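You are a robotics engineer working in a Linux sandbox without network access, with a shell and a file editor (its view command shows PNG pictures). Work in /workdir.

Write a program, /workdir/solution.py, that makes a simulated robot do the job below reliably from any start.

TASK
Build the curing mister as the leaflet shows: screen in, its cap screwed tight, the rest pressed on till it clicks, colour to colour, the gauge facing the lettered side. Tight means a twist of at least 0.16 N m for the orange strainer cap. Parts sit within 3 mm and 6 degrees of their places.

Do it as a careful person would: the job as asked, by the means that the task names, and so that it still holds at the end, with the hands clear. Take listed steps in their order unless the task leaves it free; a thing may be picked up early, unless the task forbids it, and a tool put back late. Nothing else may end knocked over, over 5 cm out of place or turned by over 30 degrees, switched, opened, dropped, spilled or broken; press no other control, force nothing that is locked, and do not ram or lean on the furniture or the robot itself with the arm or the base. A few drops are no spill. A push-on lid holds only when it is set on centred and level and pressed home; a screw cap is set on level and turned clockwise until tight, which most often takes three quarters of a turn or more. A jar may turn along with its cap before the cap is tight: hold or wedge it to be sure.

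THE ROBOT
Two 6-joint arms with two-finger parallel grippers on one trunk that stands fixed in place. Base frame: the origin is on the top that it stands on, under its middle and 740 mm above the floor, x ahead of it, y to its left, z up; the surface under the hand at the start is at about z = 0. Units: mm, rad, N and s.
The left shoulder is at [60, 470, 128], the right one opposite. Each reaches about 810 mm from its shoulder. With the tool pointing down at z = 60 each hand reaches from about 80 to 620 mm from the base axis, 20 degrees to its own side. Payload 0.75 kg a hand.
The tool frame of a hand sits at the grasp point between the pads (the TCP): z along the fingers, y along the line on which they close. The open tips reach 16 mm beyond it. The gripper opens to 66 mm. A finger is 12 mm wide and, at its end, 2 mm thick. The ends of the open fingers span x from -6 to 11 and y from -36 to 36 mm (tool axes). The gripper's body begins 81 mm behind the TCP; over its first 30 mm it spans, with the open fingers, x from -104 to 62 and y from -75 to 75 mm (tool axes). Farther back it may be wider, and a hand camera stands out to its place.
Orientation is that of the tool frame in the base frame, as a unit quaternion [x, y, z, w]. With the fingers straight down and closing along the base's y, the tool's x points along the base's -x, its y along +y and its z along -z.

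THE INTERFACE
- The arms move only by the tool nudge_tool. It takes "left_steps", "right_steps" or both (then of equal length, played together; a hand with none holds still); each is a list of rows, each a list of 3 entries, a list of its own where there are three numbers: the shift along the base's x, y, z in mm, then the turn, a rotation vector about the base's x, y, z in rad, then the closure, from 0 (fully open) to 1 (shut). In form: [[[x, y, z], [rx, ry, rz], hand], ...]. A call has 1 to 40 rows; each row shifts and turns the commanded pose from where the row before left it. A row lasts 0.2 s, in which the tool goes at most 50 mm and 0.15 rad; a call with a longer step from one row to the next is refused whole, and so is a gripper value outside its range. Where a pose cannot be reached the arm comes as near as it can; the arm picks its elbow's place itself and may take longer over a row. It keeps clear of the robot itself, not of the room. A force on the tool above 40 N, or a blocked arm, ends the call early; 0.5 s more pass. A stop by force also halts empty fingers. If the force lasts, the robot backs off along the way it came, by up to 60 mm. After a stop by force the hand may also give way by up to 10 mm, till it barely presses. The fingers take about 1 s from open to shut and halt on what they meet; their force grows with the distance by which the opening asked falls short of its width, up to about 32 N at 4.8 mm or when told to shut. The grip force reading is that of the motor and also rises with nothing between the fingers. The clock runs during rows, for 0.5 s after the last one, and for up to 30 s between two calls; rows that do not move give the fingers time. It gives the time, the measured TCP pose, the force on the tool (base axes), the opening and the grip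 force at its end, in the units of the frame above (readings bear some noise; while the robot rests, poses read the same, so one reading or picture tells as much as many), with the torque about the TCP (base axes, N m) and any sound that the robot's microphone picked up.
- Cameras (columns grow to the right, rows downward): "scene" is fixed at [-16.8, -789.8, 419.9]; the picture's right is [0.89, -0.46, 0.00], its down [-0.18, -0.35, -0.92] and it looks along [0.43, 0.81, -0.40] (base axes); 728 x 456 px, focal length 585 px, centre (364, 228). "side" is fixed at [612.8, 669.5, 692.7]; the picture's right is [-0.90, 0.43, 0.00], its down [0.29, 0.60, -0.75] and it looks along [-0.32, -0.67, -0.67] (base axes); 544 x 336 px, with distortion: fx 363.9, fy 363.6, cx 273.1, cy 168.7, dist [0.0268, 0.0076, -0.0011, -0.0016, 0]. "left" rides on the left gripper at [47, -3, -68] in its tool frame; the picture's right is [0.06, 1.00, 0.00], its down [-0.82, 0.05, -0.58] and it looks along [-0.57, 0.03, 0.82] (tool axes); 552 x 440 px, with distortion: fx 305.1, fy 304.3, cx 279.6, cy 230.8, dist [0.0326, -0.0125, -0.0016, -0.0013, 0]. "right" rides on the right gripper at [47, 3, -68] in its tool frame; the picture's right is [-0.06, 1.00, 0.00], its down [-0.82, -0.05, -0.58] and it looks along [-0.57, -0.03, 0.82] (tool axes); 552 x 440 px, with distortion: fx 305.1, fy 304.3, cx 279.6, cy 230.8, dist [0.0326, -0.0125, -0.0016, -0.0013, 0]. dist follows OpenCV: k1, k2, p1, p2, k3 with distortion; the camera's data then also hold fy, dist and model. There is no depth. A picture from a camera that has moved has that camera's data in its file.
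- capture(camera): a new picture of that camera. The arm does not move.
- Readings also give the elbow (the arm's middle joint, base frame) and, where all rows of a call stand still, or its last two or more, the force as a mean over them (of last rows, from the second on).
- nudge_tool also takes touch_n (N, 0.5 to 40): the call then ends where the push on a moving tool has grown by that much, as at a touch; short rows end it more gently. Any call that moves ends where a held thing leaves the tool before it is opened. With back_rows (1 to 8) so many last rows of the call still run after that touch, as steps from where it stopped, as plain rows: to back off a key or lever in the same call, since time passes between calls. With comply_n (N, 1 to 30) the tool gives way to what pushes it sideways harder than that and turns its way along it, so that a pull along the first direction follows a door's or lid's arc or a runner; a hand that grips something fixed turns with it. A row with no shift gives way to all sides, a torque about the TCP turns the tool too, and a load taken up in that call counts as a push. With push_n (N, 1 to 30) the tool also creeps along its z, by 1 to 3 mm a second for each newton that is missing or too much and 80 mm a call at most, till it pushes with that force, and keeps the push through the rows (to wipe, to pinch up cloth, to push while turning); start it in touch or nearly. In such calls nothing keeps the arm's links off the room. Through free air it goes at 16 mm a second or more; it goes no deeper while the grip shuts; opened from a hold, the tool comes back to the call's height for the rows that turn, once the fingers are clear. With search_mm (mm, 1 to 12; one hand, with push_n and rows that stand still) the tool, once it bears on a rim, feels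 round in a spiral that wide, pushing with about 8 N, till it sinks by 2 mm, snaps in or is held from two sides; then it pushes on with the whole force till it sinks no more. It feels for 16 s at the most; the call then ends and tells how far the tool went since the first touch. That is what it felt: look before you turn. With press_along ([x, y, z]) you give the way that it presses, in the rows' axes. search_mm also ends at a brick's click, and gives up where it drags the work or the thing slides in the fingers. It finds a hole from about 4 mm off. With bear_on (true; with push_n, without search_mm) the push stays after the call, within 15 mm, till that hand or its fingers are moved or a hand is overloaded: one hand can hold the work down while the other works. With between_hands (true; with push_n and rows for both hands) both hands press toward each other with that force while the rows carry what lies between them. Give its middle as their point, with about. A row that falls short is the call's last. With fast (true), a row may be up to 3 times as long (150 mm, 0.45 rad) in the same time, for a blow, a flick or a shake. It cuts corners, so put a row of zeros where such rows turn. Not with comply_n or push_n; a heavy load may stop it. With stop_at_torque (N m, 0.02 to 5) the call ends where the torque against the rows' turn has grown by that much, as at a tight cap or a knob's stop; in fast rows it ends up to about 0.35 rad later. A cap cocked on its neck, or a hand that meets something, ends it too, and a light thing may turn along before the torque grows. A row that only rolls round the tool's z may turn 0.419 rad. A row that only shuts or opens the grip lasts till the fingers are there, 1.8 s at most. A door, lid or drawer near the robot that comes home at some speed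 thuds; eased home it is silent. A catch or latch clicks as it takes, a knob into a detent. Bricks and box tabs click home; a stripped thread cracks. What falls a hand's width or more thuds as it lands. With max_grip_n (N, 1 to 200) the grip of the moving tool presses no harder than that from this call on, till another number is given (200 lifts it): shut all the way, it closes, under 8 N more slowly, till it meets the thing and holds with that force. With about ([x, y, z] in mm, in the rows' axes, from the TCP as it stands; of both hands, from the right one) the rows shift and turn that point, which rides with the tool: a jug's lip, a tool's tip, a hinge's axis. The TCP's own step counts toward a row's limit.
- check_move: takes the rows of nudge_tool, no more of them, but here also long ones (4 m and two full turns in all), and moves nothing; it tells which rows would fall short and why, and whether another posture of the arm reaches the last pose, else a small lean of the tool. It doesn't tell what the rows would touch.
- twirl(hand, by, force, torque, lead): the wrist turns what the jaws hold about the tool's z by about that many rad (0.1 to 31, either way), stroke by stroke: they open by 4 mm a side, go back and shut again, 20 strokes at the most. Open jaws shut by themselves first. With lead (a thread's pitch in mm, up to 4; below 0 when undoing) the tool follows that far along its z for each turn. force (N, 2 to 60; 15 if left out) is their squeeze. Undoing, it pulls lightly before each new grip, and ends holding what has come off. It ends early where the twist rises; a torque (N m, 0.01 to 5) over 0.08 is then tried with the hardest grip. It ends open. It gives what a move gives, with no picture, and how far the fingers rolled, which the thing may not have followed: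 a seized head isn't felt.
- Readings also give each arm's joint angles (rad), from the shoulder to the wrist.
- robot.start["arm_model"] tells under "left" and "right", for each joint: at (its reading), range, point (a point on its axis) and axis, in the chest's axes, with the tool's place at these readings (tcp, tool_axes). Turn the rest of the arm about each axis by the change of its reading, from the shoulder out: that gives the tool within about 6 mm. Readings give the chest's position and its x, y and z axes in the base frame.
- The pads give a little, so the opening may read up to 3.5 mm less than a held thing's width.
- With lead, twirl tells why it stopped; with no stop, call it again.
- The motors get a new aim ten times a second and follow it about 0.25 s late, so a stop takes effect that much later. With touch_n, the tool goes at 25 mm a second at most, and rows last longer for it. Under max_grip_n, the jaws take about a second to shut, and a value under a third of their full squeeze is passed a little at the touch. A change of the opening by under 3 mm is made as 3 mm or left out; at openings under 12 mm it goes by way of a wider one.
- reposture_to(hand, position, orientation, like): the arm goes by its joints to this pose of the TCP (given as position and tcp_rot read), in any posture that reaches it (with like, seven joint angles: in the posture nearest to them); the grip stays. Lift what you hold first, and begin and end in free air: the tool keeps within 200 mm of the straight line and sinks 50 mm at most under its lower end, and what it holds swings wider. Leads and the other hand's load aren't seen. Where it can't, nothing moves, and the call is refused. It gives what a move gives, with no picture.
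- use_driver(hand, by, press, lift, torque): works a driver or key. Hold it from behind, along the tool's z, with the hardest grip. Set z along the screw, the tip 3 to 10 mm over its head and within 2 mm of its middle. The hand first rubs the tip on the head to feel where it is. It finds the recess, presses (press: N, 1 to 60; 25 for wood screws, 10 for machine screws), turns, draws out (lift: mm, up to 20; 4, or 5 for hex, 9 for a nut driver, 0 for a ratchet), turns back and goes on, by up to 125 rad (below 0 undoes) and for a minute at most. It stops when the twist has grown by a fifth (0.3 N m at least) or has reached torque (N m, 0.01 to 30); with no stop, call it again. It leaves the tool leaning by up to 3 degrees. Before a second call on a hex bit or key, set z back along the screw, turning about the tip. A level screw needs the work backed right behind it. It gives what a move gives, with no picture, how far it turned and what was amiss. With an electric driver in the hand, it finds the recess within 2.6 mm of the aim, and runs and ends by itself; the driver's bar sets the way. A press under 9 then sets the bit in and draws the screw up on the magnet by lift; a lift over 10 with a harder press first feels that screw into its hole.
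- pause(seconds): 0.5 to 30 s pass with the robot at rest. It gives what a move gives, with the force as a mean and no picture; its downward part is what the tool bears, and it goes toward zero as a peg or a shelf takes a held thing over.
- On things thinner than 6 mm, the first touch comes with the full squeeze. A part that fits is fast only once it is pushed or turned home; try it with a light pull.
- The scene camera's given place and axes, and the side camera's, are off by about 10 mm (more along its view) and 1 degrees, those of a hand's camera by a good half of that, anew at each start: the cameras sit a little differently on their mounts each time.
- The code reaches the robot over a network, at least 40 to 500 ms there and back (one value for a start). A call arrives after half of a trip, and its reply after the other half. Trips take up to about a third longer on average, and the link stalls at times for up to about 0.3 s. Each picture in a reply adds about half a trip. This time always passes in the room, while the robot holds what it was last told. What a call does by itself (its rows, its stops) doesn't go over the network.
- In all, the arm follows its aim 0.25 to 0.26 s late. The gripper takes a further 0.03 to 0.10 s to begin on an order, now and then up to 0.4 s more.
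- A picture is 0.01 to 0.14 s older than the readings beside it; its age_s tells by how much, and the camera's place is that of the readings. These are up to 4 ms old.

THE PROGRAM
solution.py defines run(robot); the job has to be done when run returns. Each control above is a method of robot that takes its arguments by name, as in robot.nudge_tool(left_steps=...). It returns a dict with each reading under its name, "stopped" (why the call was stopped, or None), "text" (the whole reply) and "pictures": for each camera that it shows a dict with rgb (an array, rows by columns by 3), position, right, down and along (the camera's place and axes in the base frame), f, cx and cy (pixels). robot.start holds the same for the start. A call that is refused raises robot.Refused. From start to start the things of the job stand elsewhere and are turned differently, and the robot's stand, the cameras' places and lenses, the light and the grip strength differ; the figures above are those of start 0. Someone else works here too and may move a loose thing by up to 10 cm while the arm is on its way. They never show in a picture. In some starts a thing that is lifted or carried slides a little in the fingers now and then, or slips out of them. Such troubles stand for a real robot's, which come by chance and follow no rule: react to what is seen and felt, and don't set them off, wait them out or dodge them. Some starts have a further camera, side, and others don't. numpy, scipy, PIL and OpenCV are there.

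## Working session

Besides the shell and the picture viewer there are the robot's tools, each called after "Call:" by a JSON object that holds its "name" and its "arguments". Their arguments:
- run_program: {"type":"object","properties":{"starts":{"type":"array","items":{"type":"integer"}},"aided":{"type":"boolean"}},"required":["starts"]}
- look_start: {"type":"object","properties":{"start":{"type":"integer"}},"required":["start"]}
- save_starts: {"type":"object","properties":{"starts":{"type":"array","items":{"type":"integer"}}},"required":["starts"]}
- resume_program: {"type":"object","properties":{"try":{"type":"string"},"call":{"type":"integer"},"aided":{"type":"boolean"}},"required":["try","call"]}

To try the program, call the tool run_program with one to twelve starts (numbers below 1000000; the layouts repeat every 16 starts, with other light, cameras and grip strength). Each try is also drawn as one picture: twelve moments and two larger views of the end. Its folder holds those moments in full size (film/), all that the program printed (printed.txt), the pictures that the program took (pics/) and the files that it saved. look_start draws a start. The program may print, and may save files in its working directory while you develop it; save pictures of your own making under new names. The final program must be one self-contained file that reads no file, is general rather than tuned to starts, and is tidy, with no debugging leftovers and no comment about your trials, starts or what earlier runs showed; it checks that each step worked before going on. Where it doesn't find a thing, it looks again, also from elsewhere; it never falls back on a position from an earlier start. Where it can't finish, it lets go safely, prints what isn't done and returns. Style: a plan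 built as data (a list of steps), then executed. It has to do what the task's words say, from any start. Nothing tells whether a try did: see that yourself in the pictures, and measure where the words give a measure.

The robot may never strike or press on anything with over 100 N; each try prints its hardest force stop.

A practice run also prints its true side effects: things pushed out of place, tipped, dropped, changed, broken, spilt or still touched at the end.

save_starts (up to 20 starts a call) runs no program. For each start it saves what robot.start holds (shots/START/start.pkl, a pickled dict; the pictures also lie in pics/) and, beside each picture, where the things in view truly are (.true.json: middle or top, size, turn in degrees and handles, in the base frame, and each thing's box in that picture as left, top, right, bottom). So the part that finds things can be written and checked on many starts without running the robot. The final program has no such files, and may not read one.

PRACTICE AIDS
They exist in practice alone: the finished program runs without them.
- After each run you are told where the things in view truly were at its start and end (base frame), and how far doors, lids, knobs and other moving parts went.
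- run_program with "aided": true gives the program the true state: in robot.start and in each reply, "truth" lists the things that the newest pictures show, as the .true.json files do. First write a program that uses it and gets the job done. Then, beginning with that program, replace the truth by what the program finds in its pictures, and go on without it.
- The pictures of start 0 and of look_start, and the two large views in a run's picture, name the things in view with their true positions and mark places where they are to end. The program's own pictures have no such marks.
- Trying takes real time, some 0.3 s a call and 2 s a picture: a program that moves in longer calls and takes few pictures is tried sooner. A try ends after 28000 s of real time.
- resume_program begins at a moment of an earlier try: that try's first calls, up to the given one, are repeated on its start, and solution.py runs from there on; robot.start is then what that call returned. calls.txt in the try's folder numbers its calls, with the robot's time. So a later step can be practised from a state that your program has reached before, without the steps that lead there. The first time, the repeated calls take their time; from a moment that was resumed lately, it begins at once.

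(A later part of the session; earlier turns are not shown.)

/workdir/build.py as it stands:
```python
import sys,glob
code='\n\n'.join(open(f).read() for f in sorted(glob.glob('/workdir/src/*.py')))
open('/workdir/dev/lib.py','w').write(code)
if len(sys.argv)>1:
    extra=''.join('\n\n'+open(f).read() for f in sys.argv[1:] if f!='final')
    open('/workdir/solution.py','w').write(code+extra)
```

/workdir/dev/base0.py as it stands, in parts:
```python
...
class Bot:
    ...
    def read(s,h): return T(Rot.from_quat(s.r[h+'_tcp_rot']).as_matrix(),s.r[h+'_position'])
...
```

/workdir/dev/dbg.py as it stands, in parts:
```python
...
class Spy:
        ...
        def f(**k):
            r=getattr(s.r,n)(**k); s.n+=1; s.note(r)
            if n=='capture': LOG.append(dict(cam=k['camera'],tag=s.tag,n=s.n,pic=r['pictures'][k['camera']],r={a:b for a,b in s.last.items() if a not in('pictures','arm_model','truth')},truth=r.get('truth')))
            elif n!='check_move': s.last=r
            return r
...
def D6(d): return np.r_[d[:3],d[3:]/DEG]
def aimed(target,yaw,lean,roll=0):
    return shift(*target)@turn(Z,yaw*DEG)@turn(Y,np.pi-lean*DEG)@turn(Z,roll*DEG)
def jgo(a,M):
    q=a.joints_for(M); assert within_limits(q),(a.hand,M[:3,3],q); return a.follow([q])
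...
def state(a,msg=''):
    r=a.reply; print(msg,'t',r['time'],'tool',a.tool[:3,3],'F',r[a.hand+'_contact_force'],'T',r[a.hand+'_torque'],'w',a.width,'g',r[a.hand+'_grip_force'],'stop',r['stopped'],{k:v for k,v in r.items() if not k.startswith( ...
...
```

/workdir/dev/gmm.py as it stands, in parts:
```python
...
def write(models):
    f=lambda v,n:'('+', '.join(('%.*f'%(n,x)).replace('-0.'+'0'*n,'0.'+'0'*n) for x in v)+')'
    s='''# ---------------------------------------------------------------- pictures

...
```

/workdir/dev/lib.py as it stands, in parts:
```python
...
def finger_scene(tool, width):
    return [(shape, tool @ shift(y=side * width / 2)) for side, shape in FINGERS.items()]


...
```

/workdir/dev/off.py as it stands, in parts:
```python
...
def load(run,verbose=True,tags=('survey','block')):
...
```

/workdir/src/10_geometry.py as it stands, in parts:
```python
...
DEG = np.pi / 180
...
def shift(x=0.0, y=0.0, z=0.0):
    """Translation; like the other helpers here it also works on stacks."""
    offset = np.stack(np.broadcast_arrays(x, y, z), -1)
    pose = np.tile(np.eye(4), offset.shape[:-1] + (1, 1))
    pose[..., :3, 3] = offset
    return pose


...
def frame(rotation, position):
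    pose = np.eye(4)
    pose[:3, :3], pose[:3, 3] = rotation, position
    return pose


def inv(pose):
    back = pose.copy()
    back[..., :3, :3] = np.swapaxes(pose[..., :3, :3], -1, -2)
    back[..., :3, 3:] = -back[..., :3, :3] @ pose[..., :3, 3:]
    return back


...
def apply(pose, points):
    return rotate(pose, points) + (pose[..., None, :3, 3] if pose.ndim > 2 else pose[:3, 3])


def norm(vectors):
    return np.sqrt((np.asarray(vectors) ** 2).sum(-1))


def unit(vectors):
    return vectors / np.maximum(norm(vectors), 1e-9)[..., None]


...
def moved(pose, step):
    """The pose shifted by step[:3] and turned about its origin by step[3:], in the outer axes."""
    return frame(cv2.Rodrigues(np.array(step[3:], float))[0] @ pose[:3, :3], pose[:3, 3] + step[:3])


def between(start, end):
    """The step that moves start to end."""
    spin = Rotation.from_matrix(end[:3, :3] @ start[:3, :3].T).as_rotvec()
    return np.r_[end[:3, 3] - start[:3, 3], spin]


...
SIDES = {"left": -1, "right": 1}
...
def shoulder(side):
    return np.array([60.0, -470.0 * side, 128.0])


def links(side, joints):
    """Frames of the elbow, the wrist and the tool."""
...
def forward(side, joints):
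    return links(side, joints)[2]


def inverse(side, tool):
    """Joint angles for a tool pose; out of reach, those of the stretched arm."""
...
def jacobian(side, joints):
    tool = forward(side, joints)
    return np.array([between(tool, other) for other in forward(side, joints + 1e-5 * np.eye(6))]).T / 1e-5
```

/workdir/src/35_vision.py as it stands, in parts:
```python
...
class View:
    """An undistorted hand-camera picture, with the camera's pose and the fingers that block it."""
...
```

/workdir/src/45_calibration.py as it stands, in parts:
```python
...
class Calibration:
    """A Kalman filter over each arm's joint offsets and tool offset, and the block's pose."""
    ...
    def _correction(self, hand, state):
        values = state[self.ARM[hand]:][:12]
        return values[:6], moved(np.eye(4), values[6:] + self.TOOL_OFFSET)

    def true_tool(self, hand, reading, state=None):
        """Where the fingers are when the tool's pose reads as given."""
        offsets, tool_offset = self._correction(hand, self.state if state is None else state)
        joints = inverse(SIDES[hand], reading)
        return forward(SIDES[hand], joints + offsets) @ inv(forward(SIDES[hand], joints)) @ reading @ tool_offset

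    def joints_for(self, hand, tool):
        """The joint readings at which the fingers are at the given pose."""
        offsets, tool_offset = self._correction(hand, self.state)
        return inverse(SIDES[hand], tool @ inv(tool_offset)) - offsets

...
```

```bash
cd /workdir && cat > dev/sid4.py <<'E'
from off import *
for run in ('011_start13','011_start4'):
    R=pickle.load(open(f'/workdir/runs/{run}/sid.pkl','rb'))
    for h in SIDES:
        for k in range(5):
            rs=[r for r in R if r['h']==h and r['tag']=='free%d'%k]
            if not rs: continue
            q=np.array([r['q'] for r in rs]); a=np.array([r['aim'] for r in rs]); d=np.diff(q,axis=0)/DEG; lag=(a-q)[1:]/DEG
            e,w,t=links(SIDES[h],q.mean(0)); sh=shoulder(SIDES[h])
            o=[]
            for j in range(6):
                up=lag[d[:,j]>.15,j]; dn=lag[d[:,j]<-.15,j]
                o.append('%5.2f±%.2f(%.2f)'%((up.mean()+dn.mean())/2,(up.mean()-dn.mean())/2,np.r_[up-up.mean(),dn-dn.mean()].std()))
            print(run[-2:],h[0],'re %3d rw %3d rt %3d'%tuple((m[:2,3]-sh[:2])@unit(w[:2,3]-sh[:2]) for m in (e,w,t)),' '.join(o))
E
cd dev && python3 sid4.py 2>&1 | grep -v Warn
```

```text
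  o.append('%5.2f±%.2f(%.2f)'%((up.mean()+dn.mean())/2,(up.mean()-dn.mean())/2,np.r_[up-up.mean(),dn-dn.mean()].std()))
  ret = ret.dtype.type(ret / rcount)
13 l re -70 rw 229 rt 234  1.28±0.20(0.14)  0.08±0.89(0.15)  1.48±0.43(0.17) -1.32±0.16(0.22) -1.71±0.20(0.21)  1.38±0.05(0.17)
13 l re 103 rw 401 rt 399  0.73±0.11(0.19) -0.47±1.13(0.22)  0.77±0.18(0.25) -1.24±0.04(0.18) -1.24±0.19(0.18)  0.68±0.06(0.18)
13 l re 183 rw 482 rt 542  0.67±0.19(0.15) -0.68±1.37(0.34)  0.28±0.14(0.55) -1.49±0.20(0.12) -0.81±0.19(0.29)  1.01±0.22(0.21)
13 l re 267 rw 566 rt 706  0.27±0.20(0.25) -0.84±0.82(1.19)  0.92±-0.49(1.13) -1.15±0.31(1.07) -0.98±-0.09(0.78)  0.94±-0.09(0.86)
13 l re 141 rw 441 rt 380  0.14±0.21(0.08)  0.40±1.40(0.40)  1.85±-0.17(0.61) -0.01±0.08(0.09) -1.98±0.26(0.32)  0.17±0.09(0.20)
13 r re -55 rw 243 rt 224  1.12±0.09(0.42)  0.22±0.73(0.21) -0.44±0.32(0.24) -0.43±0.12(0.06) -0.02±0.19(0.14)  1.30±-0.22(0.30)
13 r re 125 rw 425 rt 425  0.48±0.11(0.09) -0.31±0.96(0.12) -1.10±0.30(0.19) -0.55±0.20(0.12)   nan±nan(0.10)  0.78±0.09(0.16)
13 r re 167 rw 462 rt 536  0.55±0.20(0.03) -0.83±1.17(0.16) -0.77±0.55(0.40) -0.72±0.08(0.15)  0.40±0.29(0.33)  0.81±0.11(0.08)
13 r re 268 rw 568 rt 702  0.22±0.15(0.14) -0.25±0.80(0.45) -3.19±0.04(1.06) -0.91±0.13(0.24)  1.64±-0.05(0.57)  0.98±0.09(0.23)
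13 r re 135 rw 434 rt 374  0.19±0.30(0.13) -0.23±1.02(0.25) -1.14±0.18(0.34) -0.38±0.11(0.13)  0.66±0.22(0.22)  0.33±0.11(0.27)
t4 l re -69 rw 229 rt 235  1.30±0.23(0.27) -0.04±0.83(0.15)  1.31±0.53(0.18) -1.04±0.10(0.15) -1.38±0.17(0.11)  1.44±0.30(0.32)
t4 l re 104 rw 402 rt 400  0.56±0.19(0.17) -0.65±1.18(0.13)  1.12±0.18(0.33) -0.97±0.08(0.11) -1.50±0.23(0.34)  0.50±0.33(0.17)
t4 l re 183 rw 482 rt 542  0.43±0.17(0.12) -0.65±1.49(0.31)  0.11±0.08(0.65) -1.08±0.05(0.13) -0.57±0.26(0.25)  0.65±0.03(0.13)
t4 l re 267 rw 565 rt 706  0.23±0.17(0.17) -1.96±1.43(1.98)  1.81±-0.47(2.44) -0.98±0.14(0.85) -1.13±-0.76(0.86)  0.86±0.18(0.66)
t4 l re 149 rw 448 rt 383  0.24±0.24(0.10) -1.15±1.20(0.21)  1.45±0.25(0.26)  0.21±0.19(0.07) -0.86±0.19(0.16)  0.26±0.15(0.10)
t4 r re -54 rw 245 rt 225  0.17±0.13(0.22) -0.01±0.63(0.23)  0.37±0.27(0.15) -0.51±0.08(0.11) -0.83±0.19(0.15) -0.03±0.09(0.33)
t4 r re 127 rw 427 rt 426  0.00±0.12(0.17) -0.73±0.85(0.16)  0.40±0.54(0.34) -0.50±0.07(0.12)   nan±nan(0.31) -0.19±0.16(0.22)
t4 r re 167 rw 462 rt 535  0.13±0.20(0.07) -0.98±1.25(0.32)  0.42±0.69(0.53) -0.55±0.16(0.16) -0.90±0.45(0.28) -0.02±-0.01(0.07)
t4 r re 270 rw 569 rt 704  0.02±0.20(0.19) -1.11±1.54(0.20) -0.66±0.01(0.50) -0.86±0.21(0.29) -0.00±0.11(0.26)  0.46±0.13(0.31)
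t4 r re 138 rw 437 rt 377  0.20±0.23(0.13) -0.81±0.95(0.23)  0.34±0.42(0.28) -0.44±0.15(0.04) -0.55±0.22(0.22) -0.04±0.07(0.16)
```

```bash
cd /workdir && cat > src/50_arm.py <<'E'
# ---------------------------------------------------------------- one arm

OPEN_WIDTH = 66.0
JOINT_STIFFNESS = np.array([125.0, 220, 400, 30, 37, 20])


class Lag:
    """A Kalman filter per joint for how far it trails its aim: an offset, and friction against its way."""

    def __init__(self, side):
        self.side, self.ways = side, np.zeros(6)
        self.state = np.tile([0.0, 1.0], (6, 1))
        self.covariance = np.tile(np.diag([0.3 * DEG, 0.25]) ** 2, (6, 1, 1))

    def usual(self, joints):
        """The usual sag and friction of the joints; the shoulder's grow with the reach."""
        reach = norm(links(self.side, joints)[1][:2, 3] - shoulder(self.side)[:2])
        return (np.array([0, 0.75 - 0.0033 * reach, 0, 0, 0, 0]) * DEG,
                np.array([0.18, 0.3 + 0.002 * reach, 0.35, 0.13, 0.2, 0.15]) * DEG)

    def expected(self, joints, ways):
        sag, friction = self.usual(joints)
        return sag + self.state[:, 0] + self.state[:, 1] * friction * ways

    def learn(self, aim, joints, travel, ways):
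        """Takes in where the joints came to rest; ways is 0 for those that did not slide."""
        sag, friction = self.usual(joints)
        self.covariance[:, 0, 0] += (0.1 * DEG) ** 2 + (0.01 * norm(travel)) ** 2
        self.covariance[:, 1, 1] += (0.2 * norm(travel)) ** 2 * (self.covariance[:, 1, 1] < 0.05)
        stuck = np.clip((aim - joints - sag - self.state[:, 0]) / (self.state[:, 1] * friction), -1, 1)
        self.ways = np.where(ways == 0, stuck, ways)
        terms = np.c_[np.ones(6), friction * self.ways]
        spread = np.einsum("jab,jb->ja", self.covariance, terms)
        gain = spread / (spread * terms).sum(1, keepdims=True)
        self.state += gain * (aim - joints - self.expected(joints, self.ways))[:, None]
        self.state[:, 1] = np.clip(self.state[:, 1], 0.4, 1.8)
        self.covariance -= gain[:, :, None] * spread[:, None] * (ways != 0)[:, None, None]


class Arm:
    """Moves one arm by its joints, making up for their friction, and takes its camera's pictures."""

    def __init__(self, robot, hand, calibration):
        self.robot, self.hand, self.side, self.calibration = robot, hand, SIDES[hand], calibration
        self.reply, self.heard, self.lag = robot.start, "", Lag(self.side)
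        self.aim, self.closure = self.joints, 1 - self.width / OPEN_WIDTH
        self.mount = self.given_mount = inv(self.reading) @ View(robot.start["pictures"][hand]).reported
        self.held = self.grasp = None

    @property
    def reading(self):
        return frame(Rotation.from_quat(self.reply[self.hand + "_tcp_rot"]).as_matrix(), self.reply[self.hand + "_position"])

    @property
    def joints(self):
        return inverse(self.side, self.reading)

    @property
    def tool(self):
        return self.calibration.true_tool(self.hand, self.reading)

    @property
    def width(self):
        return self.reply[self.hand + "_width"]

    def joints_for(self, tool):
        return self.calibration.joints_for(self.hand, tool)

    def tool_at(self, joints):
        return self.calibration.tool_at(self.hand, joints)

    def take_aim(self):
        """Commands the pose that the arm is in, so that the aim is known."""
        self.aim = self.joints
        self.reply = self.robot.reposture_to(
            hand=self.hand, position=self.reply[self.hand + "_position"], orientation=self.reply[self.hand + "_tcp_rot"],
            like=self.reply[self.hand + "_joint angles"])

    def send(self, aims, **options):
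        """Plays joint aims as rows, split where they are too long; False if the motion was cut short."""
        rows, pose = [], forward(self.side, self.aim)
        for aim in aims:
            rates = np.c_[jacobian(self.side, self.aim) @ (aim - self.aim), jacobian(self.side, aim) @ (aim - self.aim)]
            count = int(max(norm(rates[:3].T).max() / 42, norm(rates[3:].T).max() / 0.125, abs(aim - self.aim).max() / 0.14)) + 1
            for target in forward(self.side, np.linspace(self.aim, aim, count + 1)[1:]):
                step, pose = between(pose, target), target
                pieces = int(max(norm(step[:3]) / 49, norm(step[3:]) / 0.148)) + 1
                rows += [[(step[:3] / pieces).tolist(), (step[3:] / pieces).tolist(), float(np.clip(self.closure, 0, 1))]] * pieces
            self.aim = aim
        for first in range(0, len(rows), 40):
            self.reply = self.robot.nudge_tool(**{self.hand + "_steps": rows[first:first + 40]}, **options)
            self.heard += str(self.reply.get("heard") or "")
            if self.reply["stopped"]:
                self.aim, self.lag.ways = self.joints, np.zeros(6)
                return False
        return True

    def follow(self, path, free=True, **options):
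        """Goes through the joint readings given, leading each joint by its lag; free: nothing will be touched."""
        start, ways, aims = self.joints, self.lag.ways, []
        turned_at = start
        for here, there in zip([start, *path], path):
            before, ways = ways, np.where(abs(there - here) > 0.03 * DEG, np.sign(there - here), ways)
            turned_at = np.where(ways != before, here, turned_at)
            if abs(ways - before)[:3].max() > 0.5 and abs(there - here).max() > 0.01:
                aims.append(here + self.lag.expected(here, ways))
            aims.append(there + self.lag.expected(there, ways))
        if not self.send(aims + aims[-1:], **options):
            return False
        self.lag.ways = ways
        if free:
            slid = (abs(ways) == 1) & ((self.joints - turned_at) * ways > 0.1 * DEG)
            self.lag.learn(self.aim, self.joints, self.joints - start, ways * slid)
        return True

    def straight(self, target, step=8.0, **options):
        start = self.tool
        way = between(start, target)
        count = int(max(norm(way[:3]) / step, norm(way[3:]) / 0.08)) + 1
        return self.follow([self.joints_for(moved(start, way * share)) for share in np.arange(1, count + 1) / count], **options)

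    def jacobian_at(self, point):
        """Motion of a point that rides with the tool, and the tool's turn, per turn of each joint."""
        rates = jacobian(self.side, self.joints)
        rates[:3] += np.cross(rates[3:].T, point - self.tool[:3, 3]).T
        return rates

    def steer(self, target, point, **options):
        """A small, exact move of a point of the tool. The wrist stands in for big joints that would have to reverse."""
        wanted = self.joints_for(target) - self.joints
        onward = (wanted * self.lag.ways > 0.1 * DEG) & (abs(self.lag.ways) > 0.7)
        used = onward | (abs(wanted) > np.array([0.3, 0.3, 0.3, -1, -1, -1]) * DEG)
        rates = self.jacobian_at(point) / np.array([0.15, 0.15, 1.0, DEG, DEG, DEG])[:, None]
        step = np.zeros(6)
        step[used] = np.linalg.lstsq(rates[:, used], rates @ wanted, rcond=None)[0]
        return self.follow([self.joints + step], **options)

    def settle(self, target, point, sideways=0.5, upward=1.5, tries=7):
        """Steers until the point, given where it is to be, is there within the tolerances (mm)."""
        in_tool = apply(inv(target), point)
        for _ in range(tries):
            miss = point - apply(self.tool, in_tool)
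            if norm(miss[:2]) < sideways and abs(miss[2]) < upward and norm(between(self.tool, target)[3:]) < 1.5 * DEG:
                return True
            self.steer(target, point - miss)
        return False

    def set_width(self, width, **options):
        self.closure = 1 - width / OPEN_WIDTH
        self.send([self.aim] * 2, **options)

    def look(self):
        view = View(self.robot.capture(camera=self.hand)["pictures"][self.hand])
        view.hand, view.reading = self.hand, view.reported @ inv(self.given_mount)
        view.blockers = finger_scene(inv(self.mount), self.width)
        self.place_view(view)
        return view

    def place_view(self, view):
        view.tool = self.calibration.true_tool(self.hand, view.reading)
        view.camera = view.tool @ self.mount
E
python3 - <<'E'
import re
s=open('/workdir/src/45_calibration.py').read()
s=s.replace('''    def joints_for(self, hand, tool):''','''    def tool_at(self, hand, joints):
        offsets, tool_offset = self._correction(hand, self.state)
        return forward(SIDES[hand], joints + offsets) @ tool_offset

    def joints_for(self, hand, tool):''')
open('/workdir/src/45_calibration.py','w').write(s)
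E
cat > dev/exp7.py <<'E'
def body(robot):
    cal=Calibration(); arms={h:Arm(robot,h,cal) for h in SIDES}; R=[]; rng=np.random.default_rng(3)
    for h,a in arms.items():
        a.take_aim(); print({k:v for k,v in a.reply.items() if k not in('pictures',) and not k.startswith('left' if h=='right' else 'right')}); print('lag0',(a.aim-a.joints)/DEG)
        jgo(a,aimed((250,-400*a.side,280),0,0))
    for h,a in arms.items():
        send=a.send
        def logged(aims,a=a,send=send,**k):
            q0=a.joints; r=send(aims,**k); R.append(dict(h=a.hand,aims=np.array(aims),q0=q0,q=a.joints,ja=a.reply[a.hand+'_joint angles'],lag=a.lag.state.copy())); return r
        a.send=logged
        for k,(d,z,lean) in enumerate(((400,190,0),(540,190,15),(620,190,35),(680,190,50))):
            b=60*a.side; p=np.r_[shoulder(a.side)[:2]+d*np.array([np.cos(b*DEG),np.sin(b*DEG)]),z]
            M=aimed(p,b+rng.uniform(-20,20),lean); jgo(a,shift(z=60)@M); e0=between(a.tool,shift(z=60)@M)[:3]
            a.straight(shift(z=25)@M); print(h,k,'go',e0,'str',between(a.tool,shift(z=25)@M)[:3],'b',a.lag.state[:,0]/DEG,'g',a.lag.state[:,1])
            for dz in (12,4,1,-2,-5):
                T=shift(*(rng.normal(size=2)*1.0*(dz in(12,4))),0)@M; M=T; T=shift(z=dz)@M; o=[]
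                for i in range(4 if dz==4 else 1):
                    a.steer(T,a.tool[:3,3]); o.append(between(a.tool,T)[:3].round(1).tolist())
                print('   ',dz,o,between(a.tool,T)[3:]/DEG)
        jgo(a,aimed((250,-400*a.side,280),0,0))
    pickle.dump(R,open('sid.pkl','wb'))
E
python3 build.py dev/dbg.py dev/exp7.py && python3 -c "import solution; solution.run"
```

```text
(no output)
```

Call:
{"name": "run_program", "arguments": {"starts": [13]}}

```text
start 13: the program ran to its end; ended at 135 s after 86 calls; force stops 0; side effects: none; picture: runs/012_start13/film.png
truly, at the start (base frame, mm): mister block middle [360.0, 7.0, 36.0], turned -22.0 degrees; strainer screen middle [356.0, 431.0, 33.0], turned 161.0 degrees; red riser middle [531.0, -247.0, 16.0], turned 83.0 degrees; red nozzle middle [326.0, -336.0, 21.0], turned -48.0 degrees; red tap knob middle [164.0, -260.0, 14.0], turned 25.0 degrees; yellow riser middle [413.0, -315.0, 64.0], turned -90.0 degrees; yellow nozzle middle [497.0, -355.0, 21.0], turned -103.0 degrees; yellow tap knob middle [229.0, -167.0, 26.0], turned 44.0 degrees; green riser middle [413.0, -245.0, 76.0], turned -90.0 degrees; green nozzle middle [335.0, -297.0, 21.0], turned -121.0 degrees; green tap knob middle [257.0, -318.0, 26.0], turned 69.0 degrees; pressure gauge middle [434.0, 342.0, 22.0], turned -179.0 degrees; blue hose tail middle [496.0, 339.0, 22.0], turned -133.0 degrees; black drain cap middle [284.0, 359.0, 22.0], turned 127.0 degrees; orange strainer cap middle [208.0, 315.0, 33.0], turned -119.0 degrees; mister ware board middle [353.0, 50.0, 12.0], turned -90.0 degrees
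truly, at the end (base frame, mm): mister block middle [360.0, 7.0, 36.0], turned -22.0 degrees; strainer screen middle [356.0, 431.0, 33.0], turned 161.0 degrees; red riser middle [531.0, -247.0, 16.0], turned 83.0 degrees; red nozzle middle [326.0, -336.0, 21.0], turned -48.0 degrees; red tap knob middle [164.0, -260.0, 14.0], turned 25.0 degrees; yellow riser middle [413.0, -315.0, 64.0], turned -90.0 degrees; yellow nozzle middle [497.0, -355.0, 21.0], turned -103.0 degrees; yellow tap knob middle [229.0, -167.0, 26.0], turned 44.0 degrees; green riser middle [413.0, -245.0, 76.0], turned -90.0 degrees; green nozzle middle [335.0, -297.0, 21.0], turned -121.0 degrees; green tap knob middle [257.0, -318.0, 26.0], turned 69.0 degrees; pressure gauge middle [434.0, 342.0, 22.0], turned -179.0 degrees; blue hose tail middle [496.0, 339.0, 22.0], turned -133.0 degrees; black drain cap middle [284.0, 359.0, 22.0], turned 127.0 degrees; orange strainer cap middle [208.0, 315.0, 33.0], turned -119.0 degrees; yellow cloth middle [119.0, 672.0, 21.0], its own corners [[70.0, 698.0, 1.0], [133.0, 585.0, 3.0], [111.0, 724.0, 53.0], [172.0, 772.0, 1.0]], 18% lying open
[[-0.0, -0.2, 0.1]] [-0.16  0.29 -0.14]
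left 2 go [-3.    0.16 -1.6 ] str [-1.1   0.26  4.7 ] b [-0.05 -1.28  0.79  0.39 -0.84 -0.41] g [0.79 0.95 0.67 0.9  0.42 0.96]
    12 [[0.6, 0.1, 0.9]] [ 0.16 -0.34  0.44]
    4 [[-0.9, 0.2, -0.2], [0.8, -1.1, 0.3], [0.2, -0.4, -0.4], [0.3, -0.6, 2.5]] [ 0.12 -0.   -0.1 ]
    1 [[-0.7, 0.0, -2.7]] [0.02 0.11 0.02]
    -2 [[0.0, 0.0, 3.2]] [ 0.09 -0.25 -0.03]
    -5 [[0.8, -0.7, 3.3]] [-0.51 -0.37  0.23]
left 3 go [-2.   0.9  0. ] str [ 0.1 -2.  -1. ] b [ 0.24 -1.17  0.08 -0.36 -0.47  0.58] g [0.79 0.77 0.4  0.82 0.42 0.77]
    12 [[-0.0, -0.7, 0.7]] [ 0.37 -0.17  0.08]
    4 [[0.4, -0.8, -4.3], [-0.0, 0.3, -0.2], [-0.4, 0.3, -0.6], [1.2, 0.5, 1.1]] [-0.78 -0.36  0.26]
    1 [[-1.3, 2.0, -1.1]] [ 0.08  0.23 -0.32]
    -2 [[-0.4, 0.1, 7.0]] [-0.37  0.05 -0.35]
    -5 [[1.2, -0.1, 0.1]] [-0.22  0.26 -0.34]
right 0 go [ 1.2  -1.69  3.1 ] str [ 0.3  -0.49 -3.  ] b [ 0.03 -0.58 -0.35 -0.09 -0.1   0.31] g [0.9  0.96 1.42 0.76 0.99 0.99]
    12 [[-0.8, -0.6, 1.3]] [-0.06 -0.32  0.3 ]
    4 [[0.2, -0.2, 0.1], [-0.3, 0.8, 0.5], [-1.0, -0.1, -0.2], [-1.0, -0.4, -0.4]] [-0.06 -0.32 -0.02]
    1 [[1.6, 0.9, 2.0]] [ 0.25 -0.95 -0.37]
    -2 [[0.4, 0.6, -0.9]] [ 0.05 -0.67 -0.02]
    -5 [[-0.4, -0.4, -0.6]] [-0.24 -0.45  0.14]
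right 1 go [ 0.    0.95 -0.1 ] str [-0.2  -1.95 -0.5 ] b [ 0.03 -0.7   0.   -0.08 -0.35 -0.11] g [0.9  0.99 1.44 0.93 0.78 0.75]
    12 [[0.2, -0.1, -0.9]] [ 0.28  0.65 -0.29]
    4 [[0.5, 0.8, -0.4], [-1.3, -1.6, 1.5], [-0.4, 0.5, 1.1], [0.0, 0.5, 0.2]] [-0.22  0.07 -0.04]
    1 [[0.0, 0.6, -3.0]] [-0.22  0.07 -0.04]
    -2 [[-0.4, -0.3, -1.4]] [-0.38  0.08  0.12]
    -5 [[1.1, -0.0, 0.0]] [-0.36 -0.27 -0.44]
right 2 go [-2.4  -2.66  5.3 ] str [1.1  2.14 2.2 ] b [-0.09 -1.26  0.28  0.2  -0.7  -0.13] g [0.91 0.63 0.64 1.12 0.48 0.79]
    12 [[1.0, 0.9, 0.9]] [-0.29 -0.39 -0.07]
    4 [[-1.6, 0.8, -5.8], [-0.6, 0.7, -2.0], [0.8, -0.5, 0.2], [0.4, 0.5, 2.4]] [ 0.09 -0.82 -0.31]
    1 [[-0.1, -0.6, -0.2]] [-0.4  -0.51 -0.39]
    -2 [[-0.1, -1.0, -0.3]] [-0.32 -0.6  -0.51]
    -5 [[-0.5, 0.3, -0.9]] [-0.04 -0.68 -0.04]
right 3 go [-0.8 -1.3 -1.4] str [1.5 2.3 4.4] b [ 0.05 -0.97 -0.19 -0.21 -0.28  0.23] g [0.78 0.53 0.4  0.61 0.4  0.89]
    12 [[0.2, 0.1, 0.5]] [-0.01 -0.04  0.02]
    4 [[0.1, 0.1, -7.3], [0.4, -0.2, -2.0], [0.6, 0.4, 4.3], [0.3, -1.3, 0.8]] [0.27 0.53 0.41]
    1 [[1.4, -1.8, 0.4]] [-0.1   0.31 -0.06]
    -2 [[-0.1, 0.5, -0.4]] [-0.18 -0.28  0.05]
    -5 [[-0.8, 0.4, -0.1]] [-0.34  0.22 -0.05]
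```

```bash
cd /workdir && head -12 runs/012_start13/printed.txt | cut -c1-900; cat > dev/sid5.py <<'E'
from off import *
R=pickle.load(open(f'/workdir/runs/012_start13/sid.pkl','rb'))
p=None
for r in R[40:66]:
    ja=np.delete(r['ja'],2); a=r['aims'][-1]
    if p is not None: print(r['h'][0],'daim',(a-p['aims'][-1])/DEG,'dq',(ja-np.delete(p['ja'],2))/DEG,'lag',(a-ja)/DEG,'ik-ja',abs(r['q']-ja).max().round(4))
    p=r
E
cd dev && python3 sid5.py
```

```text
{'stopped': None, 'text': 'time: 0.9\nleft_position: [290.1, 15.1, 228.0]\nleft_tcp_rot: [0.0, 1.0, 0.009, -0.003]\nleft_contact_force: [-3.6, 7.4, 0.0]\nleft_torque: [-0.14, -0.04, -0.02]\nleft_width: 66.0\nleft_grip_force: 0.1\nleft_joint angles: [1.103, 0.656, 0.0, 0.579, 0.0, 1.925, 1.101]\nleft_elbow: [164.0, 263.9, 329.2]\nright_position: [269.9, -229.9, 319.0]\nright_tcp_rot: [0.0, 1.0, -0.003, -0.004]\nright_contact_force: [0.0, -1.0, -0.4]\nright_torque: [-0.04, 0.11, 0.03]\nright_width: 66.0\nright_grip_force: 0.0\nright_joint angles: [0.852, -0.086, 0.0, 1.363, 0.0, 1.874, 0.852]\nright_elbow: [81.9, -444.8, 431.9]\nchest position: [0.1, -0.2, 127.9]\nchest axes: [[1.0, 0.0, 0.0], [0.0, 1.0, 0.0], [0.0, 0.0, 1.0]]', 'time': 0.9, 'left_position': [290.1, 15.1, 228.0], 'left_tcp_rot': [0.0, 1.0, 0.009, -0.003], 'left_contact_force': [-3.6, 7.4, 0.0], 'left_torque': [-0.14, -0.04
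lag0 [-0.07 -0.14 -0.38  0.16  0.21 -0.01]
{'stopped': None, 'text': 'time: 5.6\nleft_position: [251.8, 399.7, 274.8]\nleft_tcp_rot: [-0.002, 1.0, 0.002, -0.007]\nleft_contact_force: [9.9, -5.2, 7.6]\nleft_torque: [0.17, 0.34, 0.04]\nleft_width: 66.0\nleft_grip_force: 0.0\nleft_joint angles: [0.351, -0.487, 0.0, 1.878, 0.002, 1.766, 0.353]\nleft_elbow: [-22.9, 500.0, 420.9]\nright_position: [270.0, -229.6, 318.6]\nright_tcp_rot: [0.0, 1.0, -0.004, -0.003]\nright_contact_force: [-0.1, 0.0, 5.3]\nright_torque: [-0.04, 0.02, 0.0]\nright_width: 66.0\nright_grip_force: 0.1\nright_joint angles: [0.853, -0.084, 0.0, 1.363, 0.0, 1.874, 0.852]\nright_elbow: [82.0, -444.1, 432.0]\nchest position: [0.1, -0.2, 127.9]\nchest axes: [[1.0, 0.0, 0.0], [0.0, 1.0, 0.0], [0.0, 0.0, 1.0]]', 'time': 5.6, 'right_position': [270.0, -229.6, 318.6], 'right_tcp_rot': [0.0, 1.0, -0.004, -0.003], 'right_contact_force': [-0.1, 0.0, 5.3], 'right_torque': [-0.
lag0 [-0.12 -0.01 -0.06  0.17  0.07 -0.07]
left 0 go [-0.2  -0.01  1.  ] str [ 2.    0.09 -2.5 ] b [-0.17 -0.85 -0.09 -0.06 -0.25  0.13] g [1.   0.79 0.91 1.   1.   1.02]
    12 [[-0.1, 1.0, -1.3]] [ 0.28  0.36 -0.22]
    4 [[0.3, -0.8, -0.4], [0.7, -0.0, -0.2], [-0.0, -0.5, 1.2], [0.1, 0.8, 0.5]] [-0.32 -0.04  0.35]
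    1 [[-0.5, 1.0, -0.6]] [-0.09  0.07  0.19]
    -2 [[-0.1, -0.5, 1.9]] [-0.55 -0.15 -0.22]
    -5 [[-0.1, -0.5, -0.8]] [-0.55 -0.15 -0.22]
left 1 go [-3.2  -1.75 -2.3 ] str [2.   0.55 3.  ] b [-0.2  -0.93 -0.04  0.37 -0.29 -0.19] g [0.81 0.89 1.05 0.82 1.17 0.8 ]
    12 [[1.6, 0.2, -0.5]] [0.24 0.34 0.04]
r daim [ 40.32  38.96 -33.44  -1.09  -4.6  -29.9 ] dq [ 39.48  37.82 -32.89  -1.43  -4.01 -30.08] lag [ 0.13 -0.23 -0.8   0.11 -0.02 -0.12] ik-ja 0.0043
r daim [-0.85 -2.88  7.76  0.73 -6.7  -0.34] dq [-0.63 -0.92  6.82  0.8  -6.36 -0.63] lag [-0.09 -2.19  0.14  0.03 -0.35  0.17] ik-ja 0.001
r daim [ 0.    2.46  2.58  0.07 -2.79  0.57] dq [ 0.    0.69  2.41  0.   -2.69  0.52] lag [-0.09 -0.42  0.32  0.1  -0.45  0.22] ik-ja 0.0036
r daim [ 0.    0.    1.28 -0.25 -1.31 -0.5 ] dq [ 0.    0.    1.26  0.   -1.32  0.  ] lag [-0.09 -0.42  0.34 -0.15 -0.44 -0.28] ik-ja 0.0031
r daim [ 0.   -0.   -0.02 -0.08  0.44 -0.29] dq [-0.06  0.    0.   -0.11  0.11 -0.57] lag [-0.04 -0.42  0.32 -0.11 -0.12 -0.  ] ik-ja 0.0022
r daim [ 0.   -0.   -1.07  0.4  -0.37  0.35] dq [ 0.    0.11 -0.17  0.11  0.    0.46] lag [-0.04 -0.53 -0.58  0.18 -0.49 -0.11] ik-ja 0.0035
r daim [ 0.    0.    0.    0.24  0.47 -0.5 ] dq [ 0.    0.   -0.11  0.   -0.11 -0.4 ] lag [-0.04 -0.53 -0.46  0.41  0.09 -0.2 ] ik-ja 0.0018
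r daim [ 0.    0.    1.62  0.19 -0.82  0.01] dq [ 0.    0.    1.09  0.4  -0.52 -0.29] lag [-0.04 -0.53  0.06  0.21 -0.21  0.09] ik-ja 0.0007
r daim [ 0.    0.    0.19 -0.48 -0.67  0.58] dq [ 0.    0.    0.   -0.17 -0.29  0.29] lag [-0.04 -0.53  0.25 -0.1  -0.6   0.38] ik-ja 0.0014
r daim [ 0.    0.    0.75 -0.01 -1.07  0.02] dq [ 0.    0.    0.63  0.   -0.97  0.23] lag [-0.04 -0.53  0.37 -0.11 -0.69  0.18] ik-ja 0.0011
r daim [ -0.01  21.11 -43.87   0.41   7.34   7.88] dq [ -0.11  20.91 -42.8    0.29   6.99   7.91] lag [ 0.07 -0.33 -0.69  0.01 -0.34  0.16] ik-ja 0.0016
r daim [ 0.08 -4.32 11.01 -0.06 -8.56 -0.36] dq [ 0.11 -1.83  9.8   0.   -8.42  0.  ] lag [ 0.03 -2.81  0.52 -0.05 -0.47 -0.21] ik-ja 0.0007
r daim [ 0.   -1.14  4.43 -0.76 -3.01 -0.11] dq [ 0.   -1.15  4.3  -0.69 -2.86 -0.4 ] lag [ 0.03 -2.81  0.65 -0.13 -0.62  0.09] ik-ja 0.0014
r daim [-0.45 -0.    1.71  0.93 -1.75  0.01] dq [-0.23 -0.34  2.18  0.4  -1.95  0.06] lag [-0.2  -2.46  0.19  0.4  -0.42  0.04] ik-ja 0.0014
r daim [ 0.    2.91 -1.61 -0.02  0.73  0.25] dq [-0.11  1.03 -1.26  0.17  0.52  0.23] lag [-0.08 -0.59 -0.16  0.21 -0.2   0.07] ik-ja 0.0009
r daim [ 0.   -2.66  1.32  0.08 -0.43 -0.46] dq [ 0.   -0.4   0.57  0.11  0.   -0.11] lag [-0.08 -2.85  0.59  0.17 -0.63 -0.28] ik-ja 0.0018
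r daim [ 0.   -0.1   0.    0.16 -0.09 -0.38] dq [-0.06 -0.4   0.52  0.17 -0.52 -0.29] lag [-0.02 -2.55  0.07  0.16 -0.21 -0.37] ik-ja 0.0025
r daim [ 0.    0.    0.    0.06 -0.11  0.01] dq [ 0.06 -0.11  0.    0.    0.    0.  ] lag [-0.08 -2.44  0.07  0.23 -0.32 -0.36] ik-ja 0.0023
r daim [ 0.   -0.    1.16  0.08 -1.22 -0.01] dq [ 0.    0.    0.97  0.   -1.2   0.  ] lag [-0.08 -2.44  0.26  0.31 -0.34 -0.37] ik-ja 0.0024
r daim [ 0.   -0.    0.81  0.05 -0.62 -0.16] dq [ 0.    0.    0.92  0.34 -0.46 -0.52] lag [-0.08 -2.44  0.15  0.01 -0.5  -0.01] ik-ja 0.0024
r daim [  3.66   9.96 -20.81 -11.43  -6.22  20.58] dq [  3.32   8.88 -21.08 -11.    -6.13  20.28] lag [ 0.26 -1.36  0.42 -0.42 -0.58  0.29] ik-ja 0.0011
r daim [ 0.1  -4.78 11.6  -0.71 -8.17  1.6 ] dq [ 0.29 -3.15 11.57 -1.09 -7.96  1.83] lag [ 0.07 -2.98  0.45 -0.04 -0.79  0.05] ik-ja 0.0016
r daim [-0.68 -0.43  2.98  0.55 -3.18  0.12] dq [-0.46 -0.8   3.84  0.74 -3.84  0.  ] lag [-0.15 -2.61 -0.41 -0.23 -0.14  0.17] ik-ja 0.0022
r daim [ 0.    1.93  0.8  -0.25 -1.05  0.  ] dq [-0.11 -0.11  0.57 -0.46 -0.97  0.  ] lag [-0.04 -0.56 -0.18 -0.02 -0.22  0.18] ik-ja 0.0022
r daim [ 0.    0.39  0.16  0.73  0.23 -0.41] dq [0.   0.29 0.11 0.4  0.11 0.  ] lag [-0.04 -0.45 -0.14  0.3  -0.1  -0.23] ik-ja 0.0033
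```

```bash
cd /workdir && cat > dev/sid5.py <<'E'
from off import *
R=pickle.load(open(f'/workdir/runs/012_start13/sid.pkl','rb'))
J=np.array([np.delete(r['ja'],2) for r in R])
ks=np.arange(600,6000,.2)
for j in range(6):
  for h in 'lr':
    x=np.unique(J[[r['h'][0]==h for r in R],j]); p=abs(np.exp(1j*ks[:,None]*x).mean(1)); print(j,h,len(x),ks[p.argmax()],p.max().round(2),end=' | ')
  print()
for r in R[40:66]:
    ja=np.delete(r['ja'],2); a=r['aims'][-1].copy(); s=SIDES[r['h']]; q=r['q']
    e,w,t=links(s,ja); e2,w2,t2=links(s,a); d=between(t,t2)
    print(len(r['aims']),D6(d),'wrist',w2[:3,3]-w[:3,3],'dist',(norm(w2[:3,3]-shoulder(s))-norm(w[:3,3]-shoulder(s))).round(2),'pos-fk',forward(s,q)[:3,3]-t[:3,3])
E
cd dev && python3 sid5.py
cat > exp7.py <<'E'
def body(robot):
    cal=Calibration(); arms={h:Arm(robot,h,cal) for h in SIDES}; R=[]; rng=np.random.default_rng(3)
    h='right'; a=arms[h]; a.take_aim(); jgo(a,aimed((300,-50,200),50,10))
    def show(m): print(m,a.reply[h+'_position'],a.reply[h+'_tcp_rot'],np.delete(a.reply[h+'_joint angles'],2).tolist(),(a.aim-np.delete(a.reply[h+'_joint angles'],2))/DEG)
    for i in range(5): a.send([a.aim]*2); show('zero')
    for i in range(2): a.reply=robot.pause(seconds=2); show('pause')
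    for i in range(10): a.send([a.aim+np.eye(6)[5]*.2*DEG]); show('roll')
    for i in range(10): a.send([a.aim+np.eye(6)[0]*.1*DEG]); show('waist')
    for i in range(10): a.send([a.aim+np.eye(6)[2]*.15*DEG]*3); show('elbow')
    for i in range(6): a.send([a.aim+np.eye(6)[0]*.4*DEG*k/8 for k in range(1,9)]); show('slow')
    for i in range(6):
        a.reply=robot.reposture_to(hand=h,position=[300,-50+i*.5,200],orientation=a.reply[h+'_tcp_rot'] if i==0 else o,like=a.reply[h+'_joint angles']); o=a.reply[h+'_tcp_rot'] if i==0 else o; show('rep')
E
cd .. && python3 build.py dev/dbg.py dev/exp7.py && python3 -c "import solution; solution.run"
```

```text
0 l 12 3603.200000000683 0.8 | 0 r 16 2682.4000000004735 0.58 | 
1 l 27 2683.2000000004737 0.64 | 1 r 28 3600.000000000682 0.58 | 
2 l 35 3598.800000000682 0.54 | 2 r 36 2682.6000000004733 0.63 | 
3 l 22 2681.000000000473 0.59 | 3 r 25 2681.000000000473 0.61 | 
4 l 38 2683.6000000004738 0.64 | 4 r 34 2683.2000000004737 0.45 | 
5 l 25 2681.4000000004735 0.61 | 5 r 29 2682.4000000004735 0.66 | Traceback (most recent call last):
  File "/workdir/dev/sid5.py", line 12, in <module>
    print(len(r['aims']),D6(d),'wrist',w2[:3,3]-w[:3,3],'dist',(norm(w2[:3,3]-shoulder(s))-norm(w[:3,3]-shoulder(s))).round(2),'pos-fk',forward(s,q)[:3,3]-t[:3,3])
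                         ^^
NameError: name 'D6' is not defined
```

Call:
{"name": "run_program", "arguments": {"starts": [13]}}

```text
start 13: the program crashed; ended at 66 s after 47 calls; force stops 1, the hardest at 40 N; side effects: none; picture: runs/013_start13/film.png
truly, at the start (base frame, mm): mister block middle [360.0, 7.0, 36.0], turned -22.0 degrees; strainer screen middle [356.0, 431.0, 33.0], turned 161.0 degrees; red riser middle [531.0, -247.0, 16.0], turned 83.0 degrees; red nozzle middle [326.0, -336.0, 21.0], turned -48.0 degrees; red tap knob middle [164.0, -260.0, 14.0], turned 25.0 degrees; yellow riser middle [413.0, -315.0, 64.0], turned -90.0 degrees; yellow nozzle middle [497.0, -355.0, 21.0], turned -103.0 degrees; yellow tap knob middle [229.0, -167.0, 26.0], turned 44.0 degrees; green riser middle [413.0, -245.0, 76.0], turned -90.0 degrees; green nozzle middle [335.0, -297.0, 21.0], turned -121.0 degrees; green tap knob middle [257.0, -318.0, 26.0], turned 69.0 degrees; pressure gauge middle [434.0, 342.0, 22.0], turned -179.0 degrees; blue hose tail middle [496.0, 339.0, 22.0], turned -133.0 degrees; black drain cap middle [284.0, 359.0, 22.0], turned 127.0 degrees; orange strainer cap middle [208.0, 315.0, 33.0], turned -119.0 degrees; mister ware board middle [353.0, 50.0, 12.0], turned -90.0 degrees
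truly, at the end (base frame, mm): mister block middle [360.0, 7.0, 36.0], turned -22.0 degrees; strainer screen middle [356.0, 431.0, 33.0], turned 161.0 degrees; red riser middle [531.0, -247.0, 16.0], turned 83.0 degrees; red nozzle middle [326.0, -336.0, 21.0], turned -48.0 degrees; red tap knob middle [164.0, -260.0, 14.0], turned 25.0 degrees; yellow riser middle [413.0, -315.0, 64.0], turned -90.0 degrees; yellow nozzle middle [497.0, -355.0, 21.0], turned -103.0 degrees; yellow tap knob middle [229.0, -167.0, 26.0], turned 44.0 degrees; green riser middle [413.0, -245.0, 76.0], turned -90.0 degrees; green nozzle middle [335.0, -297.0, 21.0], turned -121.0 degrees; green tap knob middle [257.0, -318.0, 26.0], turned 69.0 degrees; pressure gauge middle [434.0, 342.0, 22.0], turned -179.0 degrees; blue hose tail middle [496.0, 339.0, 22.0], turned -133.0 degrees; black drain cap middle [284.0, 359.0, 22.0], turned 127.0 degrees; orange strainer cap middle [208.0, 315.0, 33.0], turned -119.0 degrees; mister ware board middle [353.0, 50.0, 12.0], turned -90.0 degrees
.327, 0.942, 0.015, 0.071] [0.998, 0.234, 1.267, -0.063, 1.513, 0.33] [0.69 0.6  0.23 0.31 0.11 0.3 ]
elbow [314.9, -96.8, 229.2] [-0.327, 0.942, 0.015, 0.071] [0.998, 0.232, 1.272, -0.063, 1.51, 0.33] [0.69 0.71 0.09 0.31 0.28 0.3 ]
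elbow [314.6, -97.0, 228.8] [-0.327, 0.942, 0.015, 0.071] [1.0, 0.23, 1.276, -0.063, 1.508, 0.332] [0.58 0.83 0.01 0.31 0.39 0.19]
elbow [314.3, -97.4, 228.4] [-0.326, 0.943, 0.015, 0.07] [1.0, 0.229, 1.276, -0.063, 1.51, 0.333] [0.58 0.89 0.16 0.31 0.28 0.13]
slow [313.6, -98.1, 228.0] [-0.326, 0.943, 0.014, 0.068] [1.0, 0.229, 1.278, -0.061, 1.511, 0.333] [0.98 0.89 0.05 0.19 0.22 0.13]
slow [312.8, -97.6, 228.0] [-0.327, 0.943, 0.015, 0.069] [1.002, 0.227, 1.283, -0.063, 1.508, 0.333] [ 1.26  1.   -0.24  0.31  0.39  0.13]
slow [311.8, -97.7, 227.8] [-0.326, 0.943, 0.012, 0.07] [1.007, 0.225, 1.283, -0.068, 1.508, 0.34] [ 1.37  1.12 -0.24  0.59  0.39 -0.27]
slow [310.9, -97.9, 228.4] [-0.328, 0.942, 0.008, 0.069] [1.009, 0.225, 1.281, -0.072, 1.515, 0.339] [ 1.66  1.12 -0.13  0.82 -0.01 -0.21]
slow [310.5, -97.5, 228.5] [-0.329, 0.942, 0.009, 0.07] [1.011, 0.225, 1.281, -0.073, 1.515, 0.339] [ 1.95  1.12 -0.13  0.88 -0.01 -0.21]
slow [309.7, -97.2, 228.6] [-0.329, 0.941, 0.008, 0.071] [1.014, 0.225, 1.281, -0.075, 1.515, 0.34] [ 2.17  1.12 -0.13  1.   -0.01 -0.27]
rep [315.0, -94.2, 227.3] [-0.324, 0.943, 0.004, 0.073] [1.012, 0.246, 1.257, -0.086, 1.52, 0.347] [ 2.29 -0.09  1.25  1.63 -0.29 -0.67]
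Traceback (most recent call last):
  File "solution.py", line 1293, in run
    try: body(robot)
         ~~~~^^^^^^^
  File "solution.py", line 1308, in body
    a.reply=robot.reposture_to(hand=h,position=[300,-50+i*.5,200],orientation=a.reply[h+'_tcp_rot'] if i==0 else o,like=a.reply[h+'_joint angles']); o=a.reply[h+'_tcp_rot'] if i==0 else o; show('rep')
            ~~~~~~~~~~~~~~~~~~^^^^^^^^^^^^^^^^^^^^^^^^^^^^^^^^^^^^^^^^^^^^^^^^^^^^^^^^^^^^^^^^^^^^^^^^^^^^^^^^^^^^^^^^^^^^^^^^^^^^^^^^^^^^^^^^^^^^^
  File "solution.py", line 1245, in f
    r=getattr(s.r,n)(**k); s.n+=1; s.note(r)
Refused: it found no way there; nothing moved
```

```bash
cd /workdir && sed -i "s/h='right'; a=arms\[h\]; a.take_aim();/jgo(arms['left'],aimed((250,400,280),0,0)); h='right'; a=arms[h]; a.take_aim();/" dev/exp7.py && python3 build.py dev/dbg.py dev/exp7.py && python3 -c "import solution; solution.run"; cd dev; sed -i 's/^R=/D6=lambda d:np.r_[d[:3],d[3:]\/DEG]\nR=/' sid5.py; python3 sid5.py | tail -26
```

```text
2 [-3.5   4.86  6.04 -0.15 -1.08  0.45] wrist [-7.28  5.36  5.99] dist 0.98 pos-fk [0.25 0.12 0.14]
3 [-0.19  2.26  5.79  0.96 -0.42  0.27] wrist [-1.65 -1.11  5.78] dist 2.23 pos-fk [-0.38 -0.39 -0.36]
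6 [-1.04 -2.83 14.53  2.09 -1.17 -0.26] wrist [ -5.15 -10.12  14.34] dist -0.43 pos-fk [-0.21  0.41 -0.04]
3 [ 0.18 -0.27  1.25  0.53 -0.19 -0.32] wrist [-0.48 -2.11  1.25] dist -1.01 pos-fk [-0.04  0.48  0.07]
2 [ 0.88 -0.81  1.13  0.37 -0.39  0.2 ] wrist [-0.48 -2.11  1.13] dist -1.09 pos-fk [-0.13  0.47 -0.14]
2 [-0.11 -1.45  1.22  0.13 -0.2  -0.03] wrist [-0.82 -1.9   1.22] dist -1.03 pos-fk [-0.12  0.21 -0.54]
2 [ 1.33  3.01  6.79  1.47 -0.65  0.06] wrist [-0.94 -2.11  6.74] dist 1.84 pos-fk [0.52 0.22 0.06]
2 [-0.62  1.3   6.18  0.99 -0.1   0.14] wrist [-0.96 -2.15  6.14] dist 1.48 pos-fk [ 0.1  -0.2  -0.33]
3 [-0.45  0.15  3.38  0.69 -0.16 -0.15] wrist [-1.02 -2.24  3.38] dist -0.2 pos-fk [-0.07 -0.08 -0.07]
2 [ 0.77  0.13  2.38  0.7  -0.52 -0.42] wrist [-1.06 -2.32  2.38] dist -0.82 pos-fk [ 0.12 -0.34 -0.16]
2 [ 0.74 -0.01  1.76  0.67 -0.52 -0.21] wrist [-1.08 -2.35  1.75] dist -1.22 pos-fk [ 0.47 -0.11 -0.17]
3 [ 0.29  1.8   7.53  1.2  -0.64 -0.09] wrist [-1.93 -2.19  6.26] dist 1.03 pos-fk [ 0.42 -0.21  0.17]
7 [-2.38 -3.94 23.75  2.34 -1.49  0.21] wrist [ -7.16 -11.85  20.98] dist -1.01 pos-fk [ 0.15 -0.22 -0.37]
2 [-1.85 -3.55 22.8   2.34 -1.48 -0.07] wrist [ -6.86 -11.34  20.07] dist -1.4 pos-fk [-0.16  0.03 -0.1 ]
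3 [-0.87 -2.41 22.32  2.53 -1.01 -0.21] wrist [ -4.43 -10.75  19.64] dist -0.42 pos-fk [-0.24  0.36 -0.25]
3 [ 0.28  0.36  6.76  0.93 -0.29 -0.13] wrist [-0.8  -2.71  5.87] dist 0.35 pos-fk [-0.54  0.15  0.29]
3 [-1.59 -3.04 23.69  2.54 -1.39  0.19] wrist [ -6.07 -11.63  20.88] dist -1.29 pos-fk [ 0.01 -0.25  0.41]
2 [-1.8  -2.39 23.7   2.35 -1.32  0.34] wrist [ -5.91 -10.39  21.03] dist -0.16 pos-fk [-0.19 -0.01  0.22]
2 [-1.25 -2.11 22.75  2.38 -1.26  0.27] wrist [ -5.23 -10.19  20.06] dist -0.16 pos-fk [ 0.34 -0.26 -0.65]
2 [-1.63 -2.23 21.66  2.28 -1.11  0.28] wrist [-5.09 -9.95 19.12] dist -0.58 pos-fk [ 0.21 -0.23 -0.37]
2 [-0.22 -1.82 22.44  2.4  -1.41 -0.08] wrist [-5.01 -9.83 19.7 ] dist -0.34 pos-fk [0.42 0.08 0.42]
3 [-2.21 -0.9  13.09  1.26 -0.95  0.02] wrist [-4.88 -4.5   9.92] dist -0.59 pos-fk [-0.21  0.55 -0.04]
6 [-2.58 -3.06 30.35  2.95 -1.52  0.17] wrist [ -6.61 -11.62  23.8 ] dist -0.85 pos-fk [0.35 0.01 0.06]
3 [ 0.73 -3.45 31.36  2.76 -1.58 -0.28] wrist [ -4.12 -10.78  24.91] dist 0.83 pos-fk [ 0.24 -0.31  0.28]
3 [ 0.48  0.12  7.76  0.9  -0.38 -0.14] wrist [-0.81 -2.23  5.86] dist 0.37 pos-fk [-0.15  0.18 -0.25]
2 [-0.43  0.34  5.91  0.66 -0.15  0.18] wrist [-0.58 -1.79  4.71] dist 0.29 pos-fk [-0.02  0.01  0.29]
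```

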